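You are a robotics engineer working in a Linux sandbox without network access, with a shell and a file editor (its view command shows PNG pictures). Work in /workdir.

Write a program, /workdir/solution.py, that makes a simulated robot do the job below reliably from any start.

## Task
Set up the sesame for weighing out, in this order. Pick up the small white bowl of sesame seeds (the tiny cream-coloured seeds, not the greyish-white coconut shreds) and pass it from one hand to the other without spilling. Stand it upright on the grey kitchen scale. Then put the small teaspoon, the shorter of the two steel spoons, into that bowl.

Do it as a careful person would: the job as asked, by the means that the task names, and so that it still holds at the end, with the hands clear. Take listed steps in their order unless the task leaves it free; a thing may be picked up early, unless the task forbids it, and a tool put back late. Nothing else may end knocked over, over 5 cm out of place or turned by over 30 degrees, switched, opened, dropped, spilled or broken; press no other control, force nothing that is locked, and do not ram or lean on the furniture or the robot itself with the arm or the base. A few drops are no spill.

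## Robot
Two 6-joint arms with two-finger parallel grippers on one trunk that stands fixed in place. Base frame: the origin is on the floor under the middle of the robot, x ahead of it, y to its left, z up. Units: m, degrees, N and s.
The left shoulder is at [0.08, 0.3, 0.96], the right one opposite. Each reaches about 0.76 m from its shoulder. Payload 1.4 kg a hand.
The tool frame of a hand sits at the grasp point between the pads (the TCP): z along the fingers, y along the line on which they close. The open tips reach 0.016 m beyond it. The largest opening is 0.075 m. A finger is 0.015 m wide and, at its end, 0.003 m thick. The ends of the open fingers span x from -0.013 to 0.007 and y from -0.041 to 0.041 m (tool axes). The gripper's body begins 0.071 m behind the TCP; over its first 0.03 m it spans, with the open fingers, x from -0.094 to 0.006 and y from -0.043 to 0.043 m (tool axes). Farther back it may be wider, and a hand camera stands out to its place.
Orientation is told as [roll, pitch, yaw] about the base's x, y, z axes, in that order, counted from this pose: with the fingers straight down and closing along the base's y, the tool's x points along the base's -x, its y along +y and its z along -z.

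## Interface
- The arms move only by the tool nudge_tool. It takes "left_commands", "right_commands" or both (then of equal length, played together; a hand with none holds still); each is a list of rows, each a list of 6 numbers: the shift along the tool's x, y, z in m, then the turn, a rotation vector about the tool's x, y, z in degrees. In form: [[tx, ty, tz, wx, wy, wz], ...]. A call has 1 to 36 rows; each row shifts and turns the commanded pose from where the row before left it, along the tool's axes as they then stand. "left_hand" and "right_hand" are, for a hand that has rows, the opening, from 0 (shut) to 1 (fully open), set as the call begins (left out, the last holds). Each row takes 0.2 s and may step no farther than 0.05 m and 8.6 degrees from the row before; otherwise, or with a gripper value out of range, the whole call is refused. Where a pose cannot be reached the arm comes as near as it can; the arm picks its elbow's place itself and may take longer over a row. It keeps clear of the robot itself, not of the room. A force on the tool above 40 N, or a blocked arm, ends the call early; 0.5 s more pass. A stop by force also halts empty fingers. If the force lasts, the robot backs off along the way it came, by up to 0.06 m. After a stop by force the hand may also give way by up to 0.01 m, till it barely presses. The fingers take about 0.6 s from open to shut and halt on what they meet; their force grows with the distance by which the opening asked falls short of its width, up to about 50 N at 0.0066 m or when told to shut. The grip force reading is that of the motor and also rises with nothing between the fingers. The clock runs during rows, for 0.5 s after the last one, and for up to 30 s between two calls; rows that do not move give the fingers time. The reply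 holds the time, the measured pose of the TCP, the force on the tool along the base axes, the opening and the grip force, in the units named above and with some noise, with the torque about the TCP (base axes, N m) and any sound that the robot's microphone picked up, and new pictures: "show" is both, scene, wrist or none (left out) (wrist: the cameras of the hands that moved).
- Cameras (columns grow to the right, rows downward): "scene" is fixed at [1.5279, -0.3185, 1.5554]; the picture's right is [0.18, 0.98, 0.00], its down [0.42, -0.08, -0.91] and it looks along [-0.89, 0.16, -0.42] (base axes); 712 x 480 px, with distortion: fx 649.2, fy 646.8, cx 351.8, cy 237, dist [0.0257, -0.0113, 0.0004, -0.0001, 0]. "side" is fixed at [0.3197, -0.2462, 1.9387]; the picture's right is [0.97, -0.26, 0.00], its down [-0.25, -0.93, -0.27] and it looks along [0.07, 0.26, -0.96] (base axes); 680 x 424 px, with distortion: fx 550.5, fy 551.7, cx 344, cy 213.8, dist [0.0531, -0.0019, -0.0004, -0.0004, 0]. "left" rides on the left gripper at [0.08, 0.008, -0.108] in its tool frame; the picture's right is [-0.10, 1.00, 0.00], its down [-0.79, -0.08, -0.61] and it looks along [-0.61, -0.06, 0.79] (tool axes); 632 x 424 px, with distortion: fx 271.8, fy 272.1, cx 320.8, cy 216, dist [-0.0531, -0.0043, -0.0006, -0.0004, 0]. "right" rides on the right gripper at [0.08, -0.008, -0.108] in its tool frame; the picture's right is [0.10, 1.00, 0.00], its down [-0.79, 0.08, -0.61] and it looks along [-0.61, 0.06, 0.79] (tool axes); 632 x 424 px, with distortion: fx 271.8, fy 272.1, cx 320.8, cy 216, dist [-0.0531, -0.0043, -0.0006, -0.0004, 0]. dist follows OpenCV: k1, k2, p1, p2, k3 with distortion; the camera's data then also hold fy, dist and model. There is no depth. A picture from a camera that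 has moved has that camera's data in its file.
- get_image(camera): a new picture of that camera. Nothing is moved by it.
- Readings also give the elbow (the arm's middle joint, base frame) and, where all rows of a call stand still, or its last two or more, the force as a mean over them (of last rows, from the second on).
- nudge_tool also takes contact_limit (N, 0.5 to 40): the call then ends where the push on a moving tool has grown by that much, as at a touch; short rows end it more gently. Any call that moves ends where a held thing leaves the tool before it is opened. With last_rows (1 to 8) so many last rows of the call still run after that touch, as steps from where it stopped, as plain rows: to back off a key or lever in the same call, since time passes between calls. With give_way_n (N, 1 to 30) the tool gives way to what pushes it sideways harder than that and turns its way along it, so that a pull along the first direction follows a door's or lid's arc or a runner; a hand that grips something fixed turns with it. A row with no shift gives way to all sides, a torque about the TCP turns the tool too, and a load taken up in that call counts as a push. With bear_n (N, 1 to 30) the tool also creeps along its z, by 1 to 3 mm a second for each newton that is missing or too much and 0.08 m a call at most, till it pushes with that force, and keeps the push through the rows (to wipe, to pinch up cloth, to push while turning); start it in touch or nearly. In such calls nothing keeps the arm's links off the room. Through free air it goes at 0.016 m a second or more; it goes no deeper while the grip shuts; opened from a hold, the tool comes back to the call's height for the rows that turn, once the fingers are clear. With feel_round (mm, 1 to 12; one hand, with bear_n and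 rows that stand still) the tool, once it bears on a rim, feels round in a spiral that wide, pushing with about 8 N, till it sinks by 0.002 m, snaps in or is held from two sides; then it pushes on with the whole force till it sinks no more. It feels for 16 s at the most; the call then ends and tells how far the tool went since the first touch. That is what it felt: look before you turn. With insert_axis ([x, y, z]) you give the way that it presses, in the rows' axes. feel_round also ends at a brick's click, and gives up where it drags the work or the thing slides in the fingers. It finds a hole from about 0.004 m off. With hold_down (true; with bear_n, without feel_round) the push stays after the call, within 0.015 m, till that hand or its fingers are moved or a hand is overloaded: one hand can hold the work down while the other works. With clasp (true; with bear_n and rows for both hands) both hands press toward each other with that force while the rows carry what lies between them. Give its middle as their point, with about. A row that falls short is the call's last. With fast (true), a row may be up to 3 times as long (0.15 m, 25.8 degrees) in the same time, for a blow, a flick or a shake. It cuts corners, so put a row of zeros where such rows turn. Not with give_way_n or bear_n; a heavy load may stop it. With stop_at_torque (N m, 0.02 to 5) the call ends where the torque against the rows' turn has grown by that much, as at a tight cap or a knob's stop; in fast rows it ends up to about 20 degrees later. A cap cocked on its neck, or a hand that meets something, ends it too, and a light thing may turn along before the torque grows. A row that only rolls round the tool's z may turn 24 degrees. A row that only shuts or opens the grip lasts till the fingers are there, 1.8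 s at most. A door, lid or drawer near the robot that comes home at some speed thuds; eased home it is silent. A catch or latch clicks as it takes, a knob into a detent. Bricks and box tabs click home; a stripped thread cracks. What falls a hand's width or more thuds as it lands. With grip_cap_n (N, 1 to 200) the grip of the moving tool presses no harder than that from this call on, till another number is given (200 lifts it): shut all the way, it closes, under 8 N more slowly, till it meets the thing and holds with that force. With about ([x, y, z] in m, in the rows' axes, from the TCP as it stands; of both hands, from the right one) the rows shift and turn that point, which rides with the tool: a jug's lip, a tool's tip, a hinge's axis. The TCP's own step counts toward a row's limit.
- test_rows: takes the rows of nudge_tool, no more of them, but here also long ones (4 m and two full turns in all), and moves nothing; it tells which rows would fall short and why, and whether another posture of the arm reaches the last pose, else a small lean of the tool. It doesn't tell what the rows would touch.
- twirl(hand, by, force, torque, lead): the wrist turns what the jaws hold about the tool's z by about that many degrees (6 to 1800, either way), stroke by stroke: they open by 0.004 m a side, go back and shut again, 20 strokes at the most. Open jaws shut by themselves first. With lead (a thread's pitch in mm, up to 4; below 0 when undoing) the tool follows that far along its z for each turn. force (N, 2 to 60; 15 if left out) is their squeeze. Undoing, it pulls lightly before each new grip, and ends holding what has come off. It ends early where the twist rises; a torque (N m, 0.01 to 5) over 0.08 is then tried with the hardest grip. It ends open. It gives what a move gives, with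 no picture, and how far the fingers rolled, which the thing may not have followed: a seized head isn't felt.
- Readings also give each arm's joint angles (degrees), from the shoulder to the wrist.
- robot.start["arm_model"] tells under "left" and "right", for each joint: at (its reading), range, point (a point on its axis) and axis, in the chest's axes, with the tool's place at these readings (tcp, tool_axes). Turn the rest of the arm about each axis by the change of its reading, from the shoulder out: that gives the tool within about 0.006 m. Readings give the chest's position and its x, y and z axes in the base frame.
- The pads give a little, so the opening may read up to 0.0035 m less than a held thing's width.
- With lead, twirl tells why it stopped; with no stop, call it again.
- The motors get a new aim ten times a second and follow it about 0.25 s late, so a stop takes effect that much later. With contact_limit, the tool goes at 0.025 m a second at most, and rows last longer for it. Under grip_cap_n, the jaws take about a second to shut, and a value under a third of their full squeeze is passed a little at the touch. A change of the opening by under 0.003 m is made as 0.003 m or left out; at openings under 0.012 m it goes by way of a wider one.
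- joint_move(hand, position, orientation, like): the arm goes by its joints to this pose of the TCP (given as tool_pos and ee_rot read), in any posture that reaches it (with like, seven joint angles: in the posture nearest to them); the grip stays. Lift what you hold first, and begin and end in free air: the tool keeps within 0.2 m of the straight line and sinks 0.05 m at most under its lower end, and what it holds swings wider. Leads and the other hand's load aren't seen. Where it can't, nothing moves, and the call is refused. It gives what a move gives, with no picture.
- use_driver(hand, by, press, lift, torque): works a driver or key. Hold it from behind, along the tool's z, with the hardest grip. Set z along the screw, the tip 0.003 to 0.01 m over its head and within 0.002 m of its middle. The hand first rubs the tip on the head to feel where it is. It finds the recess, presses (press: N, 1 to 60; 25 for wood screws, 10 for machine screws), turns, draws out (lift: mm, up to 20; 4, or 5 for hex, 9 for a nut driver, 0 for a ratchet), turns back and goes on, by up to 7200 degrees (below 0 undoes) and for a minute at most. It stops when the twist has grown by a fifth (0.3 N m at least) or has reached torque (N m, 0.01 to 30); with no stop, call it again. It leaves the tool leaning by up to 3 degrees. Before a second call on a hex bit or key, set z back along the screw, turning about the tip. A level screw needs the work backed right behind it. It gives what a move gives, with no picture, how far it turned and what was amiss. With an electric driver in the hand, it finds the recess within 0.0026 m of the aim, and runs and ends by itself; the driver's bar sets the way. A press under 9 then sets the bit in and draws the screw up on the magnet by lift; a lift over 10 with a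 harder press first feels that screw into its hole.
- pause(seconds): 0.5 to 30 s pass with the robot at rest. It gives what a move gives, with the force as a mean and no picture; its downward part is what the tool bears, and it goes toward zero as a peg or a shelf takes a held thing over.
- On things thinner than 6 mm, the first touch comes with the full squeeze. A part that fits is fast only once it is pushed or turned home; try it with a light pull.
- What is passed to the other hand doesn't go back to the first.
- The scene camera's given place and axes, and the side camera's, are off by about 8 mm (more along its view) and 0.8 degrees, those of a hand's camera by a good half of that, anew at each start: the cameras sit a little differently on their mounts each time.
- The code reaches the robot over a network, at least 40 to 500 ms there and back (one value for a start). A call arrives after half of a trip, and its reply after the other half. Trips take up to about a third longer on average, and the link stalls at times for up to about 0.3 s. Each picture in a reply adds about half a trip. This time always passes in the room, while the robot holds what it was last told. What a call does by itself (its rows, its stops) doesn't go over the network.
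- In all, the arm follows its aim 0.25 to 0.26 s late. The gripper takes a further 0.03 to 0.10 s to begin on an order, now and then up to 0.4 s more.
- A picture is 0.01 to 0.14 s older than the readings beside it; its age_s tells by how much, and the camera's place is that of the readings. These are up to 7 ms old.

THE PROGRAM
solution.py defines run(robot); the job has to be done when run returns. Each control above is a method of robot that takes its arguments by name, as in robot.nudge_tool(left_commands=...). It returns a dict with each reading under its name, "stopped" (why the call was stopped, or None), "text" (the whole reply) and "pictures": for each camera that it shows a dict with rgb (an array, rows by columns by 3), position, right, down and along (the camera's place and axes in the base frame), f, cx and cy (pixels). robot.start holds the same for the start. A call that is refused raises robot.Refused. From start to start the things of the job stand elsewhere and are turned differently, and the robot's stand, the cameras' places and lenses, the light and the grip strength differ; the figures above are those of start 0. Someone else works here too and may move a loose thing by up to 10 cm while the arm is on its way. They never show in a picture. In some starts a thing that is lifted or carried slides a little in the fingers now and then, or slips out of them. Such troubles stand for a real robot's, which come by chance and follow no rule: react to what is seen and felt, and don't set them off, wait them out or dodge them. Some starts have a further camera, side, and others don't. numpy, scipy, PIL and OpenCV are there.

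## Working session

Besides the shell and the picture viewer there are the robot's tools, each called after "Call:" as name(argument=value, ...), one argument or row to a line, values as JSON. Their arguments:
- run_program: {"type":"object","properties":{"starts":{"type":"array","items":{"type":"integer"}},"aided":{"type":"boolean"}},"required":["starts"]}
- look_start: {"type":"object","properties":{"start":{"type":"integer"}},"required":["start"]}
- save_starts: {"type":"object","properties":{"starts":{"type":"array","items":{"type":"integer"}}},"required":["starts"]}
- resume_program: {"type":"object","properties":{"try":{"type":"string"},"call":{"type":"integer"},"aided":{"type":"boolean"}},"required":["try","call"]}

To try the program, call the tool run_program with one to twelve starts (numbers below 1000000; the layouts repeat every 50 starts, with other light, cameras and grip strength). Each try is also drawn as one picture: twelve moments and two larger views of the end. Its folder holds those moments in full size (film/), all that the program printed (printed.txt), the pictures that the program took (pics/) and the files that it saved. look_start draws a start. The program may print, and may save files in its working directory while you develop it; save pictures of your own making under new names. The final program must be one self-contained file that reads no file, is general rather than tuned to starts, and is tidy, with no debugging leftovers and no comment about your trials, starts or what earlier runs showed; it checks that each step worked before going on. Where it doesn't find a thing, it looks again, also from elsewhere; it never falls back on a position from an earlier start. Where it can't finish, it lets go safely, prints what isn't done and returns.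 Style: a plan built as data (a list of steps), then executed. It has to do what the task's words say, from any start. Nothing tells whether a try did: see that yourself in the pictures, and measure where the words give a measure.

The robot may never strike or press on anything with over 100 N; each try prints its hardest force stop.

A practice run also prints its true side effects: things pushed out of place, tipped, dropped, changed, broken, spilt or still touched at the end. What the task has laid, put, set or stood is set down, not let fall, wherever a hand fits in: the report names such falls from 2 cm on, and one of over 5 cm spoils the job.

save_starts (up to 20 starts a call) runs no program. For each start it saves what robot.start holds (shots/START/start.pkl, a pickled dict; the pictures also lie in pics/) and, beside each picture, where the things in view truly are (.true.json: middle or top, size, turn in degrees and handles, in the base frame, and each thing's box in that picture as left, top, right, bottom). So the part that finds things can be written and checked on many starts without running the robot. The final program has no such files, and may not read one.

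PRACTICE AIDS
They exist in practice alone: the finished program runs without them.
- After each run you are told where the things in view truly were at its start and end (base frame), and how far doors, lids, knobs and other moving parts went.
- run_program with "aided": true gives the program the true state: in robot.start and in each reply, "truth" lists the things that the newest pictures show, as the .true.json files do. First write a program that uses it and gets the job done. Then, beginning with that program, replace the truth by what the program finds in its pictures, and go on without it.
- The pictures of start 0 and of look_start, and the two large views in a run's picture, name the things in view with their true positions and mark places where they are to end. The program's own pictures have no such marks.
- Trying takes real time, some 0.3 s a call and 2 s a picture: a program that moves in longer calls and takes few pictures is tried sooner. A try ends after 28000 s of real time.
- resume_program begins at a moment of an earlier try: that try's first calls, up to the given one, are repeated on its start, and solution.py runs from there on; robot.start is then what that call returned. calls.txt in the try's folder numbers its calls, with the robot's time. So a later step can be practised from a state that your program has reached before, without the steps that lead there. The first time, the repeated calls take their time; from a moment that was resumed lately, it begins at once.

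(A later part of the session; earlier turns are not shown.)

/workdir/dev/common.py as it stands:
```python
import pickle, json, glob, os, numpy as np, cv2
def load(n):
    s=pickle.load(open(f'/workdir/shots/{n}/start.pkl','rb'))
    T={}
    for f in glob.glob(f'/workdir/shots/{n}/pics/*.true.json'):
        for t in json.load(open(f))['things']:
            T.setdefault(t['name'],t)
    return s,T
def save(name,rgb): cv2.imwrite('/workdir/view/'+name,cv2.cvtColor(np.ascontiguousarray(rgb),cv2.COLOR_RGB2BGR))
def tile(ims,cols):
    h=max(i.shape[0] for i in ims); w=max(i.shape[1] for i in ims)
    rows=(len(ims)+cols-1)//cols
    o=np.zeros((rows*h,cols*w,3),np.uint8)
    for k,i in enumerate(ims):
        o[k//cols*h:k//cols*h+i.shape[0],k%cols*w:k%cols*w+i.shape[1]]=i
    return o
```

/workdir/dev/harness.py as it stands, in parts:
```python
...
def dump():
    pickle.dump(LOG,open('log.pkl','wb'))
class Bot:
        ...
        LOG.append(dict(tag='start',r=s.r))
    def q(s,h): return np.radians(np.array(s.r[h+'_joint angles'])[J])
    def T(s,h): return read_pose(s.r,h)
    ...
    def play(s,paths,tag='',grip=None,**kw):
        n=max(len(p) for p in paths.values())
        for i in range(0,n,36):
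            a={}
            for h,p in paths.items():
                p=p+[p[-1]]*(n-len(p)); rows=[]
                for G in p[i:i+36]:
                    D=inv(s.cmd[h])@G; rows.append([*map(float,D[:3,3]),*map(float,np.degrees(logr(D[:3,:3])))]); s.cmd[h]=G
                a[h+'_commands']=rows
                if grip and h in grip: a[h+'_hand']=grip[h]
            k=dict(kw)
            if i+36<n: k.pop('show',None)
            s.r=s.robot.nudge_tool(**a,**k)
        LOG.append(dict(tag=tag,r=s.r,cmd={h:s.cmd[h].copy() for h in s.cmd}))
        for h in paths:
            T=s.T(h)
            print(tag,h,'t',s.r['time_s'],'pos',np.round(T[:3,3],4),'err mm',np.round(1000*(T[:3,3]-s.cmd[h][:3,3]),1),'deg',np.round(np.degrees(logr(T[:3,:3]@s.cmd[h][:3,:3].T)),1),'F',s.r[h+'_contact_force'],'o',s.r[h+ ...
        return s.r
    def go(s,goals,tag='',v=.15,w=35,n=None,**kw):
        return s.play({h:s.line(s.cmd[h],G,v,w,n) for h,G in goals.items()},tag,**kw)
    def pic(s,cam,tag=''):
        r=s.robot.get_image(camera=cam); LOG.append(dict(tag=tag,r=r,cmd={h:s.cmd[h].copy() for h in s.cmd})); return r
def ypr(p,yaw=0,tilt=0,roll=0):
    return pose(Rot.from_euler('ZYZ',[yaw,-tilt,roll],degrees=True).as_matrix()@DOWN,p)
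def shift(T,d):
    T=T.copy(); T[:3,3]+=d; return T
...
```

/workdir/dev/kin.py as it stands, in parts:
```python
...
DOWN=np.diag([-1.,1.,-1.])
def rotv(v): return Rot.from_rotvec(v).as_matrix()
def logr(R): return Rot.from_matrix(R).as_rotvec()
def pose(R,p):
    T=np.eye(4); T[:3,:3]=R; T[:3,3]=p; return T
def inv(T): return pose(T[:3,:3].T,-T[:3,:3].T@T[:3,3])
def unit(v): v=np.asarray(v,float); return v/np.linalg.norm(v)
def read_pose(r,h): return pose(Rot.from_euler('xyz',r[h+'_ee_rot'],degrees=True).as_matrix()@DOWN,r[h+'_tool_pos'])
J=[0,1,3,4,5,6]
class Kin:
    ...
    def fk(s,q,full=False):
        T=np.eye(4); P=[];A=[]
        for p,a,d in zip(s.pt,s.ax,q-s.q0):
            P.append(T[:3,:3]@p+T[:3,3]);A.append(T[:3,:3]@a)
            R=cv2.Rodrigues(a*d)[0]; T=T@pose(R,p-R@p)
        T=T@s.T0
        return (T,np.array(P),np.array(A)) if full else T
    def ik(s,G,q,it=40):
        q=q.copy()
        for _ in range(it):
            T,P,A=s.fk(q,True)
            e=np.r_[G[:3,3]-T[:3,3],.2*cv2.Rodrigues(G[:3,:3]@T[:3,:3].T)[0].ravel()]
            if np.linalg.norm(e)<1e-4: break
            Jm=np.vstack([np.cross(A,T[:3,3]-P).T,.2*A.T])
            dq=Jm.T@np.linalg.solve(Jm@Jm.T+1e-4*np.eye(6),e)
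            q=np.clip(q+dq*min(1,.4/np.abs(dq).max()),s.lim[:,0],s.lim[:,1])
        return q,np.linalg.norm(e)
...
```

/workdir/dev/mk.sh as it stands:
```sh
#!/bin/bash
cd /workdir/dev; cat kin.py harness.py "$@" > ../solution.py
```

```bash
cd /workdir/dev
python3 - <<'EOF'
import re
s=open('kin.py').read().replace("min(1,.4/np.abs(dq).max())","(.4/max(.4,np.abs(dq).max()))")
open('kin.py','w').write(s)
s=open('harness.py').read()
s="import faulthandler,sys\nfaulthandler.dump_traceback_later(600,exit=True,file=sys.__stderr__)\n"+s
s=s.replace("    def pic(s,","""    def jgo(s,goals,tag='',speed=30,**kw):
        paths={}
        for h,q1 in goals.items():
            q0,_=s.K[h].ik(s.cmd[h],s.q(h))
            n=int(np.ceil(np.degrees(np.abs(q1-q0).max())/(speed*.2)*1.6))+1
            paths[h]=[s.K[h].fk(q0+(q1-q0)*(.5-.5*np.cos(np.pi*k/n))) for k in range(1,n+1)]
        return s.play(paths,tag,**kw)
    def pic(s,""")
open('harness.py','w').write(s)
EOF
cat > mock.py <<'EOF'
import sys,time,importlib.util,os
sys.path.insert(0,'/workdir/dev')
from common import *; from kin import *
class Mock:
    class Refused(Exception): pass
    def __init__(s,n):
        s.start,T=load(n); s.start['truth']=list(T.values()); s.K={h:Kin(s.start,h) for h in('left','right')}
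        s.T={h:read_pose(s.start,h) for h in s.K}; s.q={h:s.K[h].q0.copy() for h in s.K}; s.o={h:.075 for h in s.K}; s.t=0; s.calls=0
    def reply(s):
        r=dict(s.start); r['time_s']=round(s.t,1); s.calls+=1
        for h in s.K:
            T=s.K[h].fk(s.q[h]); r[h+'_tool_pos']=list(T[:3,3]); r[h+'_ee_rot']=list(Rot.from_matrix(T[:3,:3]@DOWN).as_euler('xyz',degrees=True))
            q=np.zeros(7); q[J]=np.degrees(s.q[h]); r[h+'_joint angles']=list(q); r[h+'_opening']=s.o[h]
        return r
    def nudge_tool(s,**a):
        for h in s.K:
            rows=a.get(h+'_commands')
            if rows is None: continue
            assert 1<=len(rows)<=36
            if h+'_hand' in a: s.o[h]=max(.003,a[h+'_hand']*.075)
            for x in rows:
                assert np.linalg.norm(x[:3])<=.05 and np.linalg.norm(x[3:])<=8.6,x
                s.T[h]=s.T[h]@pose(rotv(np.radians(x[3:])),x[:3]); s.q[h],e=s.K[h].ik(s.T[h],s.q[h])
                if e>2e-3: print('MOCK: short',h,round(e,4),np.round(np.degrees(s.q[h])))
            n=len(rows)
        s.t+=.2*n+.5
        return s.reply()
    def get_image(s,camera): return s.reply()
    def pause(s,seconds): return s.reply()
if __name__=='__main__':
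    os.chdir('/tmp')
    sp=importlib.util.spec_from_file_location('sol','/workdir/solution.py'); m=importlib.util.module_from_spec(sp); sp.loader.exec_module(m)
    t=time.time(); r=Mock(int(sys.argv[1])); m.run(r); print('mock done',r.calls,'calls',round(time.time()-t,1),'s')
EOF
cat > e1.py <<'EOF'
def run(robot):
    b=Bot(robot)
    try:
        b.go({h:shift(b.cmd[h],[0,0,1.02-b.cmd[h][2,3]]) for h in b.cmd},'up')
        home={h:b.K[h].ik(ypr([.36,sg*.33,1.08],0,20),b.q(h))[0] for h,sg in(('left',1),('right',-1))}
        b.jgo(home,'home',show='both')
        rng=np.random.default_rng(1)
        for h,sg in(('left',1),('right',-1)):
            k=0
            for _ in range(150):
                if k>=13: break
                p=[rng.uniform(.38,.62),sg*rng.uniform(-.05,.25),rng.uniform(1.03,1.15)]
                G=ypr(p,-sg*rng.uniform(0,60),rng.uniform(0,50),rng.uniform(-70,70))
                q,e=b.K[h].ik(G,home[h])
                if e>1e-3 or np.any(q<b.K[h].lim[:,0]+.1) or np.any(q>b.K[h].lim[:,1]-.1) or q[2]<.4: continue
                q0=b.q(h)
                if min(b.K[h].fk(q0+(q-q0)*u)[2,3] for u in np.linspace(0,1,8))<1.02: continue
                k+=1
                b.jgo({h:q},'cal',show='wrist')
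            b.jgo({h:home[h]},'home',show='wrist')
        r=b.pic('side'); print(r.keys()); print(r['text'])
    finally: dump()
EOF
./mk.sh e1.py; grep -n "while" ../solution.py; timeout 100 python3 mock.py 6 | cut -c1-100 | grep -E "MOCK|mock|cal|home" | tail -40
```

```text
home left t 3.0 pos [0.36 0.33 1.08] err mm [-0. -0.  0.] deg [0. 0. 0.] F [-0.6, 0.3, -0.6] o 0.075
home right t 3.0 pos [ 0.36 -0.33  1.08] err mm [-0.  0.  0.] deg [-0.  0. -0.] F [-0.2, 0.9, -0.2] 
cal left t 7.9 pos [0.3895 0.1086 1.0851] err mm [0. 0. 0.] deg [-0.  0. -0.] F [-0.6, 0.3, -0.6] o 
cal left t 13.2 pos [ 0.4259 -0.0255  1.1326] err mm [-0.  0. -0.] deg [-0. -0.  0.] F [-0.6, 0.3, -
cal left t 14.9 pos [ 0.4457 -0.0479  1.1075] err mm [-0.  0.  0.] deg [-0. -0. -0.] F [-0.6, 0.3, -
cal left t 18.2 pos [0.4054 0.1399 1.0757] err mm [-0. -0.  0.] deg [0. 0. 0.] F [-0.6, 0.3, -0.6] o
cal left t 21.7 pos [0.5014 0.1855 1.0654] err mm [-0. -0. -0.] deg [-0. -0.  0.] F [-0.6, 0.3, -0.6
cal left t 25.2 pos [0.4283 0.2465 1.121 ] err mm [ 0. -0.  0.] deg [-0.  0. -0.] F [-0.6, 0.3, -0.6
cal left t 28.5 pos [0.4715 0.1012 1.032 ] err mm [-0.  0.  0.] deg [ 0.  0. -0.] F [-0.6, 0.3, -0.6
cal left t 32.0 pos [0.467  0.1782 1.0332] err mm [-0.  0. -0.] deg [-0. -0. -0.] F [-0.6, 0.3, -0.6
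cal left t 34.9 pos [0.4106 0.0168 1.0975] err mm [-0.  0.  0.] deg [-0.  0. -0.] F [-0.6, 0.3, -0.6
cal left t 37.8 pos [0.391  0.0025 1.053 ] err mm [ 0.  0. -0.] deg [ 0. -0. -0.] F [-0.6, 0.3, -0.6
cal left t 48.2 pos [0.609  0.189  1.1106] err mm [-0. -0. -0.] deg [-0. -0.  0.] F [-0.6, 0.3, -0.6
cal left t 50.7 pos [0.4117 0.0661 1.0707] err mm [0. 0. 0.] deg [ 0. -0. -0.] F [-0.6, 0.3, -0.6] o
cal left t 56.8 pos [0.5316 0.1349 1.0339] err mm [0. 0. 0.] deg [ 0.  0. -0.] F [-0.6, 0.3, -0.6] o
home left t 59.3 pos [0.36 0.33 1.08] err mm [-0. -0. -0.] deg [-0.  0. -0.] F [-0.6, 0.3, -0.6] o 0
cal right t 65.8 pos [0.3957 0.0343 1.0554] err mm [-0. -0.  0.] deg [-0.  0.  0.] F [-0.2, 0.9, -0.
cal right t 72.7 pos [ 0.4311 -0.1836  1.0633] err mm [-0.  0. -0.] deg [ 0. -0. -0.] F [-0.2, 0.9, 
cal right t 77.0 pos [ 0.4218 -0.0956  1.0752] err mm [ 0. -0.  0.] deg [0. 0. 0.] F [-0.2, 0.9, -0.
cal right t 86.8 pos [ 0.5459 -0.1999  1.0729] err mm [-0.  0.  0.] deg [-0. -0. -0.] F [-0.2, 0.9, 
cal right t 90.5 pos [ 0.5753 -0.09    1.0628] err mm [-0. -0.  0.] deg [0. 0. 0.] F [-0.2, 0.9, -0.
cal right t 97.2 pos [ 0.402 -0.013  1.149] err mm [ 0. -0. -0.] deg [-0. -0.  0.] F [-0.2, 0.9, -0.
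cal right t 99.9 pos [ 0.4934 -0.19    1.1072] err mm [-0. -0.  0.] deg [-0.  0. -0.] F [-0.2, 0.9, 
cal right t 102.2 pos [ 0.405  -0.0682  1.0465] err mm [-0. -0.  0.] deg [-0. -0.  0.] F [-0.2, 0.9,
cal right t 104.9 pos [ 0.5129 -0.2278  1.0302] err mm [-0. -0.  0.] deg [-0.  0. -0.] F [-0.2, 0.9,
cal right t 110.0 pos [ 0.449  -0.2389  1.0617] err mm [0. 0. 0.] deg [-0.  0. -0.] F [-0.2, 0.9, -0
cal right t 115.3 pos [ 0.4298 -0.1185  1.1234] err mm [-0. -0. -0.] deg [ 0. -0.  0.] F [-0.2, 0.9,
cal right t 117.8 pos [ 0.4131 -0.0773  1.0941] err mm [-0. -0.  0.] deg [ 0. -0.  0.] F [-0.2, 0.9,
cal right t 119.9 pos [ 0.4793 -0.1561  1.0695] err mm [-0. -0.  0.] deg [-0.  0.  0.] F [-0.2, 0.9,
home right t 122.6 pos [ 0.36 -0.33  1.08] err mm [-0.  0.  0.] deg [ 0.  0. -0.] F [-0.2, 0.9, -0.2
mock done 33 calls 0.8 s
```

Call:
run_program(
  starts=[6],
  aided=true,
)

```text
start 6: the program ran to its end; ended at 138 s after 33 calls; force stops 0; side effects: none; picture: runs/005_start6/film.png
truly, at the start (base frame, m): sesame bowl middle [0.687, 0.014, 0.925], turned -90.0 degrees; kitchen scale middle [0.455, -0.115, 0.909], turned -121.0 degrees; teaspoon middle [0.546, 0.153, 0.907], turned -8.0 degrees; kitchen scale tare button middle [0.353, -0.117, 0.919], slid to -0.0 (shut 0.0, open 0.002); walnut piece middle [0.654, 0.136, 0.93], turned -79.0 degrees; walnut piece middle [0.674, 0.154, 0.929], turned -87.0 degrees; right island unit drawer middle [0.602, -0.55, 0.779], slid to 0.0 (shut 0.0, open 0.475); walnut piece middle [0.682, 0.169, 0.932], turned -64.0 degrees; walnut half middle [0.664, 0.119, 0.93], turned -99.0 degrees; walnut half middle [0.677, 0.133, 0.933], turned -91.0 degrees; hob power key middle [0.684, -0.46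, 0.906], slid to -0.0 (shut 0.0, open 0.002); walnut piece middle [0.692, 0.166, 0.925], turned -88.0 degrees; walnut piece middle [0.693, 0.156, 0.927], turned -65.0 degrees; walnut piece middle [0.672, 0.099, 0.927], turned -66.0 degrees; walnut bowl middle [0.694, 0.129, 0.925], turned -90.0 degrees; hob minus key middle [0.684, -0.5, 0.906], slid to -0.0 (shut 0.0, open 0.002)
truly, at the end (base frame, m): sesame bowl middle [0.687, 0.014, 0.925], turned -90.0 degrees; kitchen scale middle [0.455, -0.115, 0.909], turned -121.0 degrees; teaspoon middle [0.546, 0.153, 0.907], turned -8.0 degrees; kitchen scale tare button middle [0.353, -0.117, 0.919], slid to -0.0 (shut 0.0, open 0.002); walnut piece middle [0.654, 0.136, 0.93], turned -79.0 degrees; walnut piece middle [0.674, 0.154, 0.929], turned -87.0 degrees; walnut piece middle [0.682, 0.169, 0.932], turned -64.0 degrees; walnut half middle [0.664, 0.119, 0.93], turned -99.0 degrees; walnut half middle [0.677, 0.133, 0.933], turned -91.0 degrees; walnut piece middle [0.692, 0.166, 0.925], turned -88.0 degrees; walnut piece middle [0.693, 0.156, 0.927], turned -65.0 degrees; walnut piece middle [0.672, 0.099, 0.927], turned -66.0 degrees; walnut piece middle [0.712, 0.165, 0.928], turned -44.0 degrees; walnut piece middle [0.708, 0.155, 0.927], turned -91.0 degrees; walnut bowl middle [0.694, 0.129, 0.925], turned -90.0 degrees; walnut piece middle [0.699, 0.132, 0.929], turned -97.0 degrees
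truly, parts that move: kitchen scale tare button slides from 0 (shut) to 2 (open) mm: -0 at the start, -0 to -0 on the way, -0 at the end; right island unit drawer slides from 0 (shut) to 475 (open) mm: 0 at the start, 0 to 0 on the way, 0 at the end; hob power key slides from 0 (shut) to 2 (open) mm: -0 at the start, -0 to -0 on the way, -0 at the end; hob minus key slides from 0 (shut) to 2 (open) mm: -0 at the start, -0 to -0 on the way, -0 at the end; hob plus key slides from 0 (shut) to 2 (open) mm: -0 at the start, -0 to -0 on the way, -0 at the end
075 0.1 None
cal left t 43.5 pos [0.3892 0.0034 1.0557] err mm [-1.8  0.9  2.7] deg [ 0.  -0.6 -0.7] F [1.1, -0.8, 1.5] o 0.075 0.1 None
cal left t 54.8 pos [0.6067 0.1886 1.1144] err mm [-2.3 -0.4  3.8] deg [-0.  -0.2  0.2] F [-9.0, 0.0, -5.4] o 0.075 0.1 None
cal left t 57.8 pos [0.4141 0.0657 1.0724] err mm [ 2.4 -0.3  1.7] deg [-0.4 -0.1 -0.1] F [6.1, -3.4, 4.4] o 0.075 0.1 None
cal left t 64.4 pos [0.5277 0.1348 1.037 ] err mm [-3.9 -0.1  3.1] deg [ 0.3 -0.4 -0.5] F [-8.6, -0.1, -3.6] o 0.075 0.1 None
home left t 67.3 pos [0.3632 0.3292 1.0802] err mm [ 3.2 -0.8  0.2] deg [-0.3  0.  -0.1] F [5.1, -0.1, 3.1] o 0.075 0.1 None
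cal right t 74.3 pos [0.3949 0.0329 1.06  ] err mm [-0.8 -1.4  4.6] deg [0.3 0.1 0.3] F [-1.0, -2.0, -0.6] o 0.075 0.0 None
cal right t 81.7 pos [ 0.431  -0.1828  1.0639] err mm [-0.1  0.8  0.6] deg [ 0.  -0.2 -0.3] F [-4.8, 0.6, -2.7] o 0.075 0.0 None
cal right t 86.5 pos [ 0.4227 -0.0961  1.071 ] err mm [ 0.9 -0.5 -4.2] deg [-0.1  0.4  0.2] F [-0.1, -1.4, -1.6] o 0.075 0.0 None
cal right t 97.1 pos [ 0.5453 -0.1998  1.0756] err mm [-0.6  0.1  2.7] deg [-0.2 -0.2 -0.5] F [0.3, 0.0, 1.1] o 0.075 0.0 None
cal right t 101.3 pos [ 0.5746 -0.0916  1.0693] err mm [-0.7 -1.6  6.5] deg [ 0.2 -0.5  0.4] F [-0.5, -0.5, -0.4] o 0.075 0.0 None
cal right t 108.5 pos [ 0.4059 -0.0132  1.1446] err mm [ 3.9 -0.2 -4.4] deg [-0.7  0.  -0.2] F [5.2, 2.8, 4.1] o 0.075 0.0 None
cal right t 111.6 pos [ 0.4925 -0.1894  1.1111] err mm [-1.   0.6  3.9] deg [ 0.1 -0.3 -0.1] F [1.6, 0.2, 1.8] o 0.075 0.1 None
cal right t 114.4 pos [ 0.4067 -0.0672  1.0458] err mm [ 1.7  0.9 -0.7] deg [0.4 0.  0.5] F [3.2, 0.7, 0.2] o 0.075 0.1 None
cal right t 117.6 pos [ 0.5099 -0.2263  1.0313] err mm [-3.   1.5  1.1] deg [0.3 0.3 0.1] F [-5.9, 0.2, -2.7] o 0.075 0.1 None
cal right t 123.2 pos [ 0.4516 -0.2379  1.0601] err mm [ 2.6  1.  -1.6] deg [ 0.1  0.5 -0.4] F [3.2, 0.2, 2.6] o 0.075 0.1 None
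cal right t 128.9 pos [ 0.4297 -0.12    1.1256] err mm [-0.1 -1.5  2.2] deg [ 0.1 -0.7  0.3] F [-4.5, -0.1, -2.7] o 0.075 0.1 None
cal right t 131.9 pos [ 0.4135 -0.0779  1.0967] err mm [ 0.4 -0.6  2.6] deg [ 0.9 -0.2 -0.3] F [-3.0, -2.2, -1.3] o 0.075 0.1 None
cal right t 134.5 pos [ 0.481  -0.1556  1.065 ] err mm [ 1.7  0.4 -4.5] deg [-0.7  0.5  0.2] F [2.4, 0.6, 0.6] o 0.075 0.1 None
home right t 137.7 pos [ 0.3648 -0.3283  1.0784] err mm [ 4.8  1.7 -1.6] deg [ 0.3 -0.2  0.2] F [2.3, 0.8, 1.6] o 0.075 0.0 None
dict_keys(['stopped', 'text', 'taken', 'truth', 'pictures'])
taken
```

```bash
cd /workdir; ls runs; d=$(ls -d runs/* | tail -1); ls $d; cut -c1-200 $d/printed.txt
```

```text
003_start5
004_start6
005_start6
calls.txt
film
film.png
log.pkl
pics
printed.txt
solution.py
up left t 1.7 pos [0.3069 0.3014 1.017 ] err mm [-0.8  0.  -3. ] deg [-0.   0.4  0.1] F [-2.5, -0.1, -3.2] o 0.075 0.1 None
up right t 1.7 pos [ 0.3055 -0.3003  1.0157] err mm [-1.3  0.3 -4.3] deg [-0.   0.5 -0. ] F [-2.5, -0.8, -2.4] o 0.075 0.0 None
home left t 3.5 pos [0.3596 0.3304 1.077 ] err mm [-0.4  0.4 -3. ] deg [0.1 0.9 0. ] F [4.5, 1.5, 2.3] o 0.075 0.1 None
home right t 3.5 pos [ 0.3597 -0.3288  1.0751] err mm [-0.3  1.2 -4.9] deg [-0.2  1.3 -0.2] F [0.7, 0.8, -1.8] o 0.075 0.1 None
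cal left t 9.3 pos [0.3895 0.1098 1.0838] err mm [ 0.   1.2 -1.3] deg [ 0.1  0.3 -0.3] F [1.2, 0.3, 1.5] o 0.075 0.0 None
cal left t 15.1 pos [ 0.4258 -0.0227  1.1354] err mm [-0.1  2.8  2.8] deg [-0.3 -0.1  0.5] F [-3.0, 1.6, -2.3] o 0.075 0.0 None
cal left t 17.2 pos [ 0.444  -0.0458  1.1104] err mm [-1.8  2.1  2.9] deg [-0.6  0.2  0.3] F [-2.4, 3.2, -1.8] o 0.075 0.1 None
cal left t 21.0 pos [0.4051 0.1391 1.0737] err mm [-0.3 -0.8 -1.9] deg [ 0.5  0.3 -0.2] F [4.0, -2.3, 2.8] o 0.075 0.1 None
cal left t 25.0 pos [0.5001 0.1844 1.0672] err mm [-1.3 -1.1  1.8] deg [-0.3 -0.2  0.3] F [-10.4, 2.0, -7.6] o 0.075 0.0 None
cal left t 29.0 pos [0.4299 0.2447 1.1182] err mm [ 1.6 -1.8 -2.8] deg [ 0.2  0.6 -0.7] F [2.8, -1.1, 2.0] o 0.075 0.1 None
cal left t 32.8 pos [0.473  0.1025 1.0297] err mm [ 1.5  1.4 -2.3] deg [-0.1  0.7  0.4] F [0.3, 1.5, -0.2] o 0.075 0.1 None
cal left t 36.8 pos [0.4665 0.1779 1.0358] err mm [-0.5 -0.3  2.6] deg [-0.  -0.6 -0.4] F [-3.2, 0.9, -2.4] o 0.075 0.0 None
cal left t 40.1 pos [0.4119 0.0177 1.0921] err mm [ 1.3  0.9 -5.3] deg [ 0.6  1.  -0.2] F [3.0, -1.0, 1.8] o 0.075 0.1 None
cal left t 43.5 pos [0.3892 0.0034 1.0557] err mm [-1.8  0.9  2.7] deg [ 0.  -0.6 -0.7] F [1.1, -0.8, 1.5] o 0.075 0.1 None
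cal left t 54.8 pos [0.6067 0.1886 1.1144] err mm [-2.3 -0.4  3.8] deg [-0.  -0.2  0.2] F [-9.0, 0.0, -5.4] o 0.075 0.1 None
cal left t 57.8 pos [0.4141 0.0657 1.0724] err mm [ 2.4 -0.3  1.7] deg [-0.4 -0.1 -0.1] F [6.1, -3.4, 4.4] o 0.075 0.1 None
cal left t 64.4 pos [0.5277 0.1348 1.037 ] err mm [-3.9 -0.1  3.1] deg [ 0.3 -0.4 -0.5] F [-8.6, -0.1, -3.6] o 0.075 0.1 None
home left t 67.3 pos [0.3632 0.3292 1.0802] err mm [ 3.2 -0.8  0.2] deg [-0.3  0.  -0.1] F [5.1, -0.1, 3.1] o 0.075 0.1 None
cal right t 74.3 pos [0.3949 0.0329 1.06  ] err mm [-0.8 -1.4  4.6] deg [0.3 0.1 0.3] F [-1.0, -2.0, -0.6] o 0.075 0.0 None
cal right t 81.7 pos [ 0.431  -0.1828  1.0639] err mm [-0.1  0.8  0.6] deg [ 0.  -0.2 -0.3] F [-4.8, 0.6, -2.7] o 0.075 0.0 None
cal right t 86.5 pos [ 0.4227 -0.0961  1.071 ] err mm [ 0.9 -0.5 -4.2] deg [-0.1  0.4  0.2] F [-0.1, -1.4, -1.6] o 0.075 0.0 None
cal right t 97.1 pos [ 0.5453 -0.1998  1.0756] err mm [-0.6  0.1  2.7] deg [-0.2 -0.2 -0.5] F [0.3, 0.0, 1.1] o 0.075 0.0 None
cal right t 101.3 pos [ 0.5746 -0.0916  1.0693] err mm [-0.7 -1.6  6.5] deg [ 0.2 -0.5  0.4] F [-0.5, -0.5, -0.4] o 0.075 0.0 None
cal right t 108.5 pos [ 0.4059 -0.0132  1.1446] err mm [ 3.9 -0.2 -4.4] deg [-0.7  0.  -0.2] F [5.2, 2.8, 4.1] o 0.075 0.0 None
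cal right t 111.6 pos [ 0.4925 -0.1894  1.1111] err mm [-1.   0.6  3.9] deg [ 0.1 -0.3 -0.1] F [1.6, 0.2, 1.8] o 0.075 0.1 None
cal right t 114.4 pos [ 0.4067 -0.0672  1.0458] err mm [ 1.7  0.9 -0.7] deg [0.4 0.  0.5] F [3.2, 0.7, 0.2] o 0.075 0.1 None
cal right t 117.6 pos [ 0.5099 -0.2263  1.0313] err mm [-3.   1.5  1.1] deg [0.3 0.3 0.1] F [-5.9, 0.2, -2.7] o 0.075 0.1 None
cal right t 123.2 pos [ 0.4516 -0.2379  1.0601] err mm [ 2.6  1.  -1.6] deg [ 0.1  0.5 -0.4] F [3.2, 0.2, 2.6] o 0.075 0.1 None
cal right t 128.9 pos [ 0.4297 -0.12    1.1256] err mm [-0.1 -1.5  2.2] deg [ 0.1 -0.7  0.3] F [-4.5, -0.1, -2.7] o 0.075 0.1 None
cal right t 131.9 pos [ 0.4135 -0.0779  1.0967] err mm [ 0.4 -0.6  2.6] deg [ 0.9 -0.2 -0.3] F [-3.0, -2.2, -1.3] o 0.075 0.1 None
cal right t 134.5 pos [ 0.481  -0.1556  1.065 ] err mm [ 1.7  0.4 -4.5] deg [-0.7  0.5  0.2] F [2.4, 0.6, 0.6] o 0.075 0.1 None
home right t 137.7 pos [ 0.3648 -0.3283  1.0784] err mm [ 4.8  1.7 -1.6] deg [ 0.3 -0.2  0.2] F [2.3, 0.8, 1.6] o 0.075 0.0 None
dict_keys(['stopped', 'text', 'taken', 'truth', 'pictures'])
taken
```

```bash
cd /workdir/dev; cat >> common.py <<'EOF'
from kin import *
def camT(p):
    R=np.c_[p['right'],p['down'],p['along']]; U,_,V=np.linalg.svd(R)
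    return pose(U@V,p['position'])
def camK(p): return np.array([[p['f'],0,p['cx']],[0,p.get('fy',p['f']),p['cy']],[0,0,1.]]),np.array(p.get('dist',np.zeros(5)),float)
def proj(p,X,T=None):
    T=camT(p) if T is None else T; K,D=camK(p)
    Xc=(np.atleast_2d(X)-T[:3,3])@T[:3,:3]
    x=Xc[:,:2]/np.maximum(Xc[:,2:],1e-3); r2=(x**2).sum(1,keepdims=True)
    u=x*(1+D[0]*r2+D[1]*r2**2)+np.c_[2*D[2]*x[:,0]*x[:,1]+D[3]*(r2[:,0]+2*x[:,0]**2),D[2]*(r2[:,0]+2*x[:,1]**2)+2*D[3]*x[:,0]*x[:,1]]
    u=u*[K[0,0],K[1,1]]+K[:2,2]
    u[(r2[:,0]>3.2)|(Xc[:,2]<1e-3)]=np.nan
    return u
def circle(c,r,n=60):
    a=np.linspace(0,2*np.pi,n); return np.array(c)+r*np.c_[np.cos(a),np.sin(a),0*a]
def rect(t,z):
    c=np.array(t['centre']);a=np.radians(t['yaw']);u=np.array([np.cos(a),np.sin(a),0]);v=np.array([-u[1],u[0],0]);c[2]=z
    P=[c+u*t['size'][0]/2*i+v*t['size'][1]/2*j for i,j in((1,1),(1,-1),(-1,-1),(-1,1),(1,1))]
    return np.vstack([np.linspace(P[i],P[i+1],15) for i in range(4)])
def draw(im,uv,col=(0,255,0),s=1):
    for u in uv:
        if np.isfinite(u).all() and abs(u).max()<5000: cv2.circle(im,(int(round((u[0]+.5)*s-.5)),int(round((u[1]+.5)*s-.5))),1 if s>1 else 0,col,-1)
def log(run): return pickle.load(open(glob.glob(f'/workdir/runs/{run:03d}_*/log.pkl')[0],'rb'))
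def tr(r,name):
    for x in r.get('truth',[]):
        if x['name']==name: return x
EOF
python3 -c "
from common import *
L=log(5); s,T=load(6); ims=[]
for e in L:
    if e['tag']!='cal': continue
    for c,p in e['r']['pictures'].items():
        im=p['rgb'].copy()
        draw(im,proj(p,circle([*T['sesame bowl']['centre'][:2],.949],.057,200)))
        draw(im,proj(p,rect(T['kitchen scale'],.918)));draw(im,proj(p,rect(T['teaspoon'],.907)))
        ims.append(im)
save('a.png',tile(ims[0:12:2]+ims[14:26:2],3))
"
```

```text
(no output)
```

View /workdir/view/a.png

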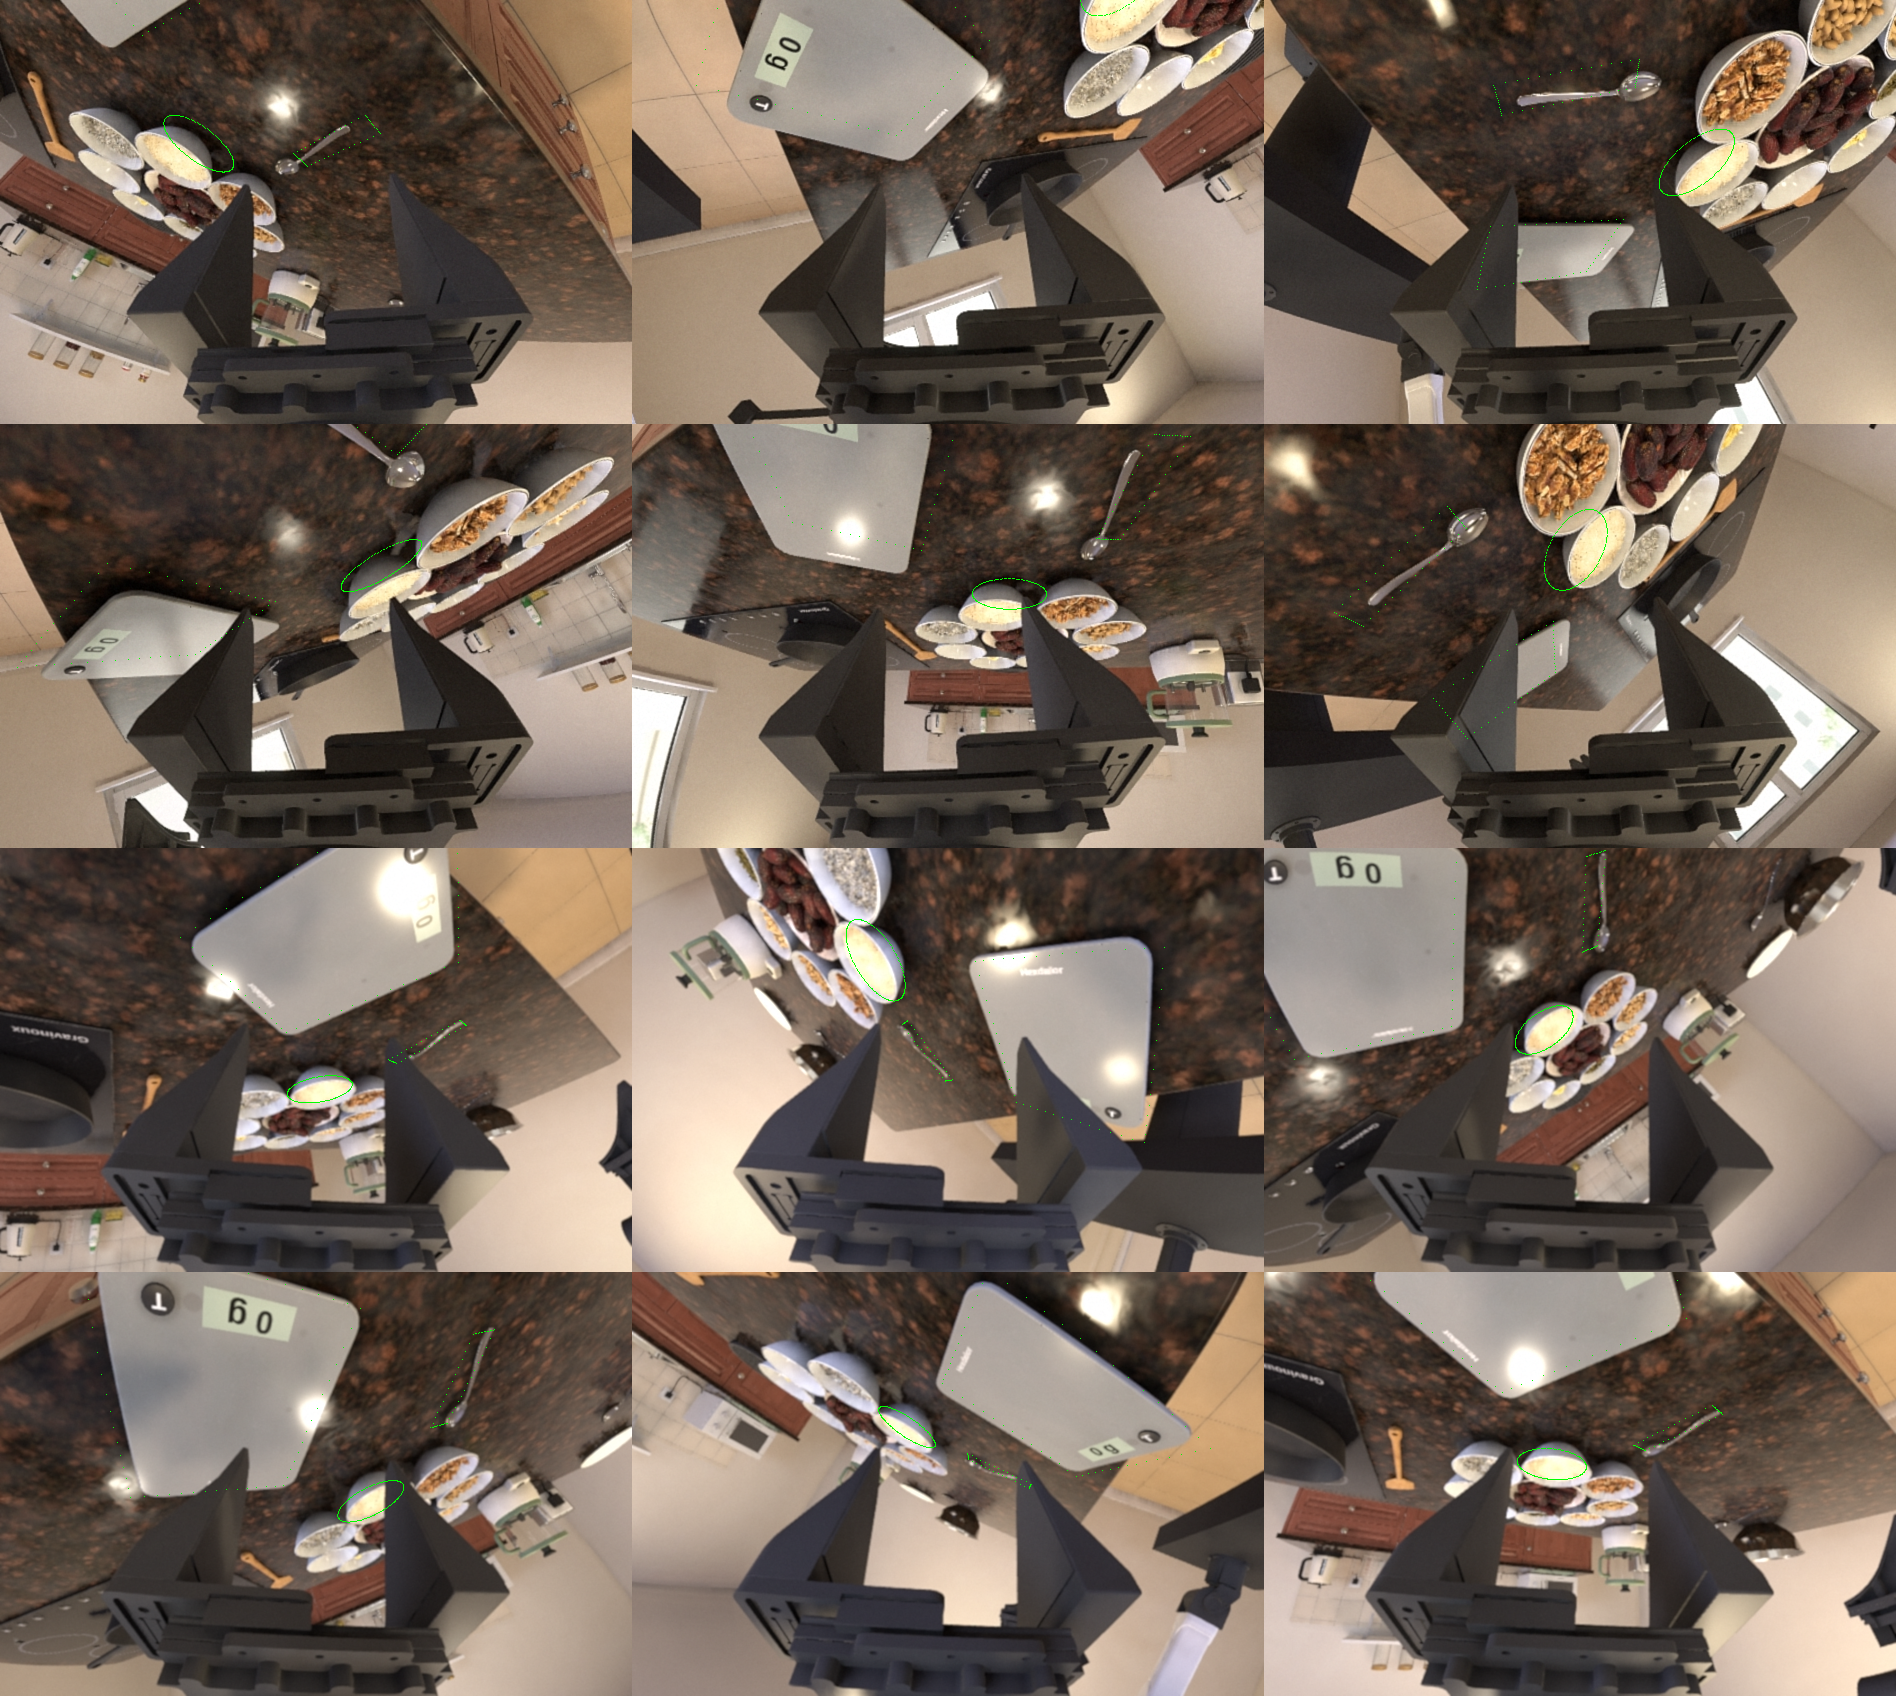

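```bash
cd /workdir/dev; cat > reg.py <<'EOF'
from common import *
from scipy.optimize import least_squares
X0,X1,Y0,Y1=.25,1.0,-.6,.6
def grid(res,z=.9):
    xs=np.arange(X0,X1,res);ys=np.arange(Y0,Y1,res)
    G=np.stack(np.meshgrid(xs,ys,indexing='ij'),-1); return np.dstack([G,np.full(G.shape[:2],z)])
def ortho(p,T,res,z=.9,maxgsd=.004):
    G=grid(res,z); uv=proj(p,G.reshape(-1,3),T).reshape(*G.shape[:2],2).astype(np.float32)
    h,w=p['rgb'].shape[:2]
    ok=(uv[...,0]>1)&(uv[...,0]<w-2)&(uv[...,1]>1)&(uv[...,1]<h-2)
    uv[~ok]=0
    d=G-T[:3,3]; r2=(d**2).sum(-1); gsd=r2/np.abs(d[...,2])/p['f']*((d@T[:3,2])/np.sqrt(r2))
    ok&=gsd<maxgsd
    if p['f']<350:
        v=uv[...,1];u=uv[...,0]
        ok&=~((v>165)&(np.abs(u-316)<110+(v-165)*1.0))
    im=cv2.remap(cv2.GaussianBlur(p['rgb'],(0,0),.6),uv[...,0],uv[...,1],cv2.INTER_LINEAR); im[~ok]=0
    return im,ok
def tex(im,ok,res):
    f=im.astype(np.float32); g=f[...,0]-.5*f[...,2]
    m=(ok&(f.mean(2)<140)).astype(np.float32); m=cv2.erode(m,np.ones((5,5)))
    B=lambda a,s:cv2.GaussianBlur(a,(0,0),s)
    hp=(B(g*m,.0012/res)/(B(m,.0012/res)+1e-3)-B(g*m,.008/res)/(B(m,.008/res)+1e-3))*m
    return hp/np.sqrt(B(hp*hp,.015/res)/(B(m,.015/res)+1e-3)+1),m
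def match(A,ma,Bm,mb,res,half,search,step,thr=.5):
    out=[];H,W=A.shape
    for i in range(half,H-half,step):
        for j in range(half,W-half,step):
            if ma[i-half:i+half+1,j-half:j+half+1].mean()<.85: continue
            i0,j0=max(0,i-half-search),max(0,j-half-search)
            S=Bm[i0:i+half+search+1,j0:j+half+search+1]
            C=cv2.matchTemplate(S,A[i-half:i+half+1,j-half:j+half+1],cv2.TM_CCORR)/(np.linalg.norm(A[i-half:i+half+1,j-half:j+half+1])*(2*half+1)+1e-6)
            _,v,_,(b,a)=cv2.minMaxLoc(C)
            if v<thr or a in(0,C.shape[0]-1) or b in(0,C.shape[1]-1): continue
            da=.5*(C[a-1,b]-C[a+1,b])/(C[a-1,b]-2*v+C[a+1,b]);db=.5*(C[a,b-1]-C[a,b+1])/(C[a,b-1]-2*v+C[a,b+1])
            out.append((i,j,i0+a+da+half,j0+b+db+half,v))
    return np.array(out).reshape(-1,5)
def bump(T,x): return pose(rotv(x[3:])@T[:3,:3],T[:3,3]+x[:3])
def register(p,T,M,mm,res):
    for it,(half,search,step) in enumerate(((12,40,10),(12,8,10),(10,4,8))):
        A,ma=tex(*ortho(p,T,res),res)
        m=match(A,ma,M,mm,res,half,search,step,.4)
        if len(m)<8: return None
        P=lambda ij:np.c_[X0+ij[:,0]*res,Y0+ij[:,1]*res,np.full(len(ij),.9)]
        uv=proj(p,P(m[:,:2]),T);Xw=P(m[:,2:4])
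        if it==0:
            H,inl=cv2.findHomography(m[:,:2],m[:,2:4],cv2.RANSAC,2.)
            if H is None or inl.sum()<10: return None
            inl=inl.ravel()>0;uv=uv[inl];Xw=Xw[inl]
        f=least_squares(lambda x:np.nan_to_num(proj(p,Xw,bump(T,x))-uv,nan=50).ravel(),np.zeros(6),loss='cauchy' if it else 'soft_l1',f_scale=.7,x_scale=.01)
        T=bump(T,f.x); e=np.linalg.norm(f.fun.reshape(-1,2),axis=1)
    return T,len(e),np.median(e),uv[e<1.5],Xw[e<1.5]
if __name__=='__main__':
    import time
    L=log(5); res=.0015; ps=L[-1]['r']['pictures']['side']
    im,ok=ortho(ps,camT(ps),res); M,mm=tex(im,ok,res)
    s,Tr=load(6)
    out=[]
    for e in L:
        if e['tag'] not in('cal','home'): continue
        for c,p in e['r']['pictures'].items():
            if c=='scene': continue
            t=time.time();T0=camT(p); r=register(p,T0,M,mm,res)
            if r is None: print(c,'fail'); continue
            T=r[0]; tool=read_pose(e['r'],c); Tt=T@inv(T0)@tool
            print(c,r[1],round(r[2],2),'tcp mm',np.round(1000*(Tt[:3,3]-tool[:3,3]),1),'rot base',np.round(np.degrees(logr(T[:3,:3]@T0[:3,:3].T)),1),'tool',np.round(np.degrees(logr(tool[:3,:3].T@Tt[:3,:3])),1),np.round(np.array(e['r'][c+'_joint angles'])[J]),round(time.time()-t,1))
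            out.append((c,e['r'],p,r))
    pickle.dump(out,open('/tmp/reg5.pkl','wb'))
EOF
timeout 500 python3 reg.py
```

```text
right 477 0.39 tcp mm [-4.  -0.9  1.5] rot base [ 1.   1.3 -1.1] tool [-0.6  1.3  1.3] [-6.  2. 80. 79. 88. -5.] 0.6
left 560 0.33 tcp mm [-6.6  4.1 -1.8] rot base [-1.5  5.2 -0.6] tool [1.6 5.2 0.1] [-6.  2. 80. 79. 88. -6.] 0.6
left 688 0.33 tcp mm [-4.7 16.6 -8.2] rot base [ 2.1  5.  -0.7] tool [-4.6  2.5  1.5] [ 30.   3.  82.  66. 103.  71.] 0.7
left 371 0.32 tcp mm [  2.5  18.  -10.8] rot base [ 3.4  3.9 -0.5] tool [ 1.4  5.  -0.2] [ 40.  30.  38.  69.  82. -12.] 0.6
left 234 0.35 tcp mm [  3.9  17.9 -11.6] rot base [ 3.6  3.9 -0.8] tool [3.1 4.3 0.6] [ 45.  36.  34.  68.  91. -29.] 0.5
left 395 0.42 tcp mm [-3.2 12.3 -6.1] rot base [ 1.7  4.8 -0.9] tool [ 2.9  4.2 -0.3] [ 23.   7.  78.  64.  79. -27.] 0.6
left 251 0.38 tcp mm [-3.5  8.6 -5.8] rot base [ 0.6  5.2 -0.8] tool [ 5.2  0.1 -0.7] [ 15.  26.  55.  76.  77. -77.] 0.5
left 713 0.34 tcp mm [-4.7  8.3 -6.1] rot base [ 0.1  5.1 -0.9] tool [ 3.3  4.  -0.2] [  8.  10.  64.  75.  83. -28.] 0.7
left 252 0.43 tcp mm [  0.2  14.2 -13.3] rot base [ 2.4  4.7 -0.6] tool [3.1 4.3 0.3] [ 28.   7.  98.  27.  89. -31.] 0.5
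left 450 0.4 tcp mm [-4.1 10.5 -1.8] rot base [ 0.8  5.  -0.9] tool [2.  4.8 0.3] [ 17.  30.  54.  78.  87. -13.] 0.6
left 721 0.38 tcp mm [ 0.4 18.6 -9.7] rot base [ 3.4  4.3 -0.7] tool [-1.9  4.9  1.4] [ 40.  18.  62.  62. 100.  28.] 0.7
left 551 0.33 tcp mm [-2.5 17.9 -5.7] rot base [ 3.   4.4 -0.9] tool [-4.6  2.5  0.9] [38. 23. 62. 72. 92. 68.] 0.6
left 250 0.36 tcp mm [ -7.5   7.1 -17. ] rot base [-0.   5.  -0.6] tool [ 4.1 -1.6 -2.4] [   7.   41.   29.   72.   60. -100.] 0.5
left 389 0.37 tcp mm [ 5.9 10.9 13.2] rot base [ 0.7  1.3 -0.6] tool [1.5 0.  0.3] [ 37.  22.  58.  79.  84. -73.] 0.5
left 380 0.45 tcp mm [-3.   9.8 -6.9] rot base [ 0.5  5.  -0.8] tool [-1.4  4.6 -1.5] [10. 32. 59. 57. 67. 26.] 0.5
left 598 0.31 tcp mm [-6.1  3.9 -2. ] rot base [-1.6  5.1 -0.7] tool [1.7 5.1 0.1] [-6.  2. 78. 79. 88. -6.] 0.6
right 234 0.43 tcp mm [-2.2 -3.9 -2.1] rot base [-0.7  0.5 -0.8] tool [ 0.9 -0.8  0.1] [ 50.   8.  93.  39. 120. 100.] 0.5
right 389 0.37 tcp mm [-5.4 -2.2  2.2] rot base [ 0.   1.9 -1. ] tool [-0.4  1.4  1.6] [ 12.  21.  61.  78.  73. -12.] 0.5
right 526 0.39 tcp mm [-2.3 -4.2  1.4] rot base [-0.4  1.5 -1.3] tool [1.3 0.6 1.5] [22. 19. 64. 73. 83. 51.] 0.6
right 213 0.46 tcp mm [-4.3 -4.2 -2.7] rot base [ 0.   2.8 -0.8] tool [-1.9 -0.6  2.1] [   6.   23.   63.   64.   60. -109.] 0.5
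right 143 0.39 tcp mm [-3.5 -3.3 -4.7] rot base [ 0.   2.3 -0.7] tool [-1.9  1.   1. ] [ 28.  29.  62.  41.  98. -58.] 0.4
right 438 0.39 tcp mm [-3.  -3.5 -0.6] rot base [-0.6  1.7 -1.1] tool [1.6 0.5 1.3] [32. 14. 62. 62. 83. 55.] 0.6
right 447 0.42 tcp mm [-3.4 -1.2  1. ] rot base [ 0.8  2.1 -0.8] tool [0.3 1.5 1.9] [ 5. 16. 65. 59. 71. 21.] 0.7
right 523 0.36 tcp mm [-3.1 -4.2  0.4] rot base [-0.4  1.4 -1.2] tool [1.2 0.7 1.3] [28. 13. 79. 59. 87. 47.] 0.6
right 476 0.4 tcp mm [-3.6  0.1  0.1] rot base [ 0.8  1.6 -0.9] tool [0.1 1.5 1.3] [ 7. 18. 77. 50. 88. 13.] 0.6
right 177 0.43 tcp mm [-5.2 -4.1 -2.2] rot base [ 0.8  2.9 -0.6] tool [-1.9  0.5  2.3] [  2.  -4. 100.  43.  61. -66.] 0.4
right 585 0.35 tcp mm [-3.7 -4.2  2. ] rot base [ 0.2  2.3 -1.1] tool [0.5 1.3 2.1] [13. 14. 65. 66. 62. 17.] 0.6
right 806 0.33 tcp mm [-5.1 -3.7  0.7] rot base [-0.3  1.6 -1.2] tool [0.3 1.5 1.2] [33. 20. 56. 74. 93.  6.] 0.7
right 419 0.4 tcp mm [-3.5 -1.3  0.5] rot base [ 0.3  1.9 -0.9] tool [0.7 1.3 1.5] [11. 19. 69. 59. 76. 30.] 0.6
right 506 0.37 tcp mm [-4.  -0.7  1.4] rot base [ 1.1  1.2 -1.1] tool [-0.7  1.2  1.4] [-6.  2. 79. 78. 88. -6.] 0.5
```

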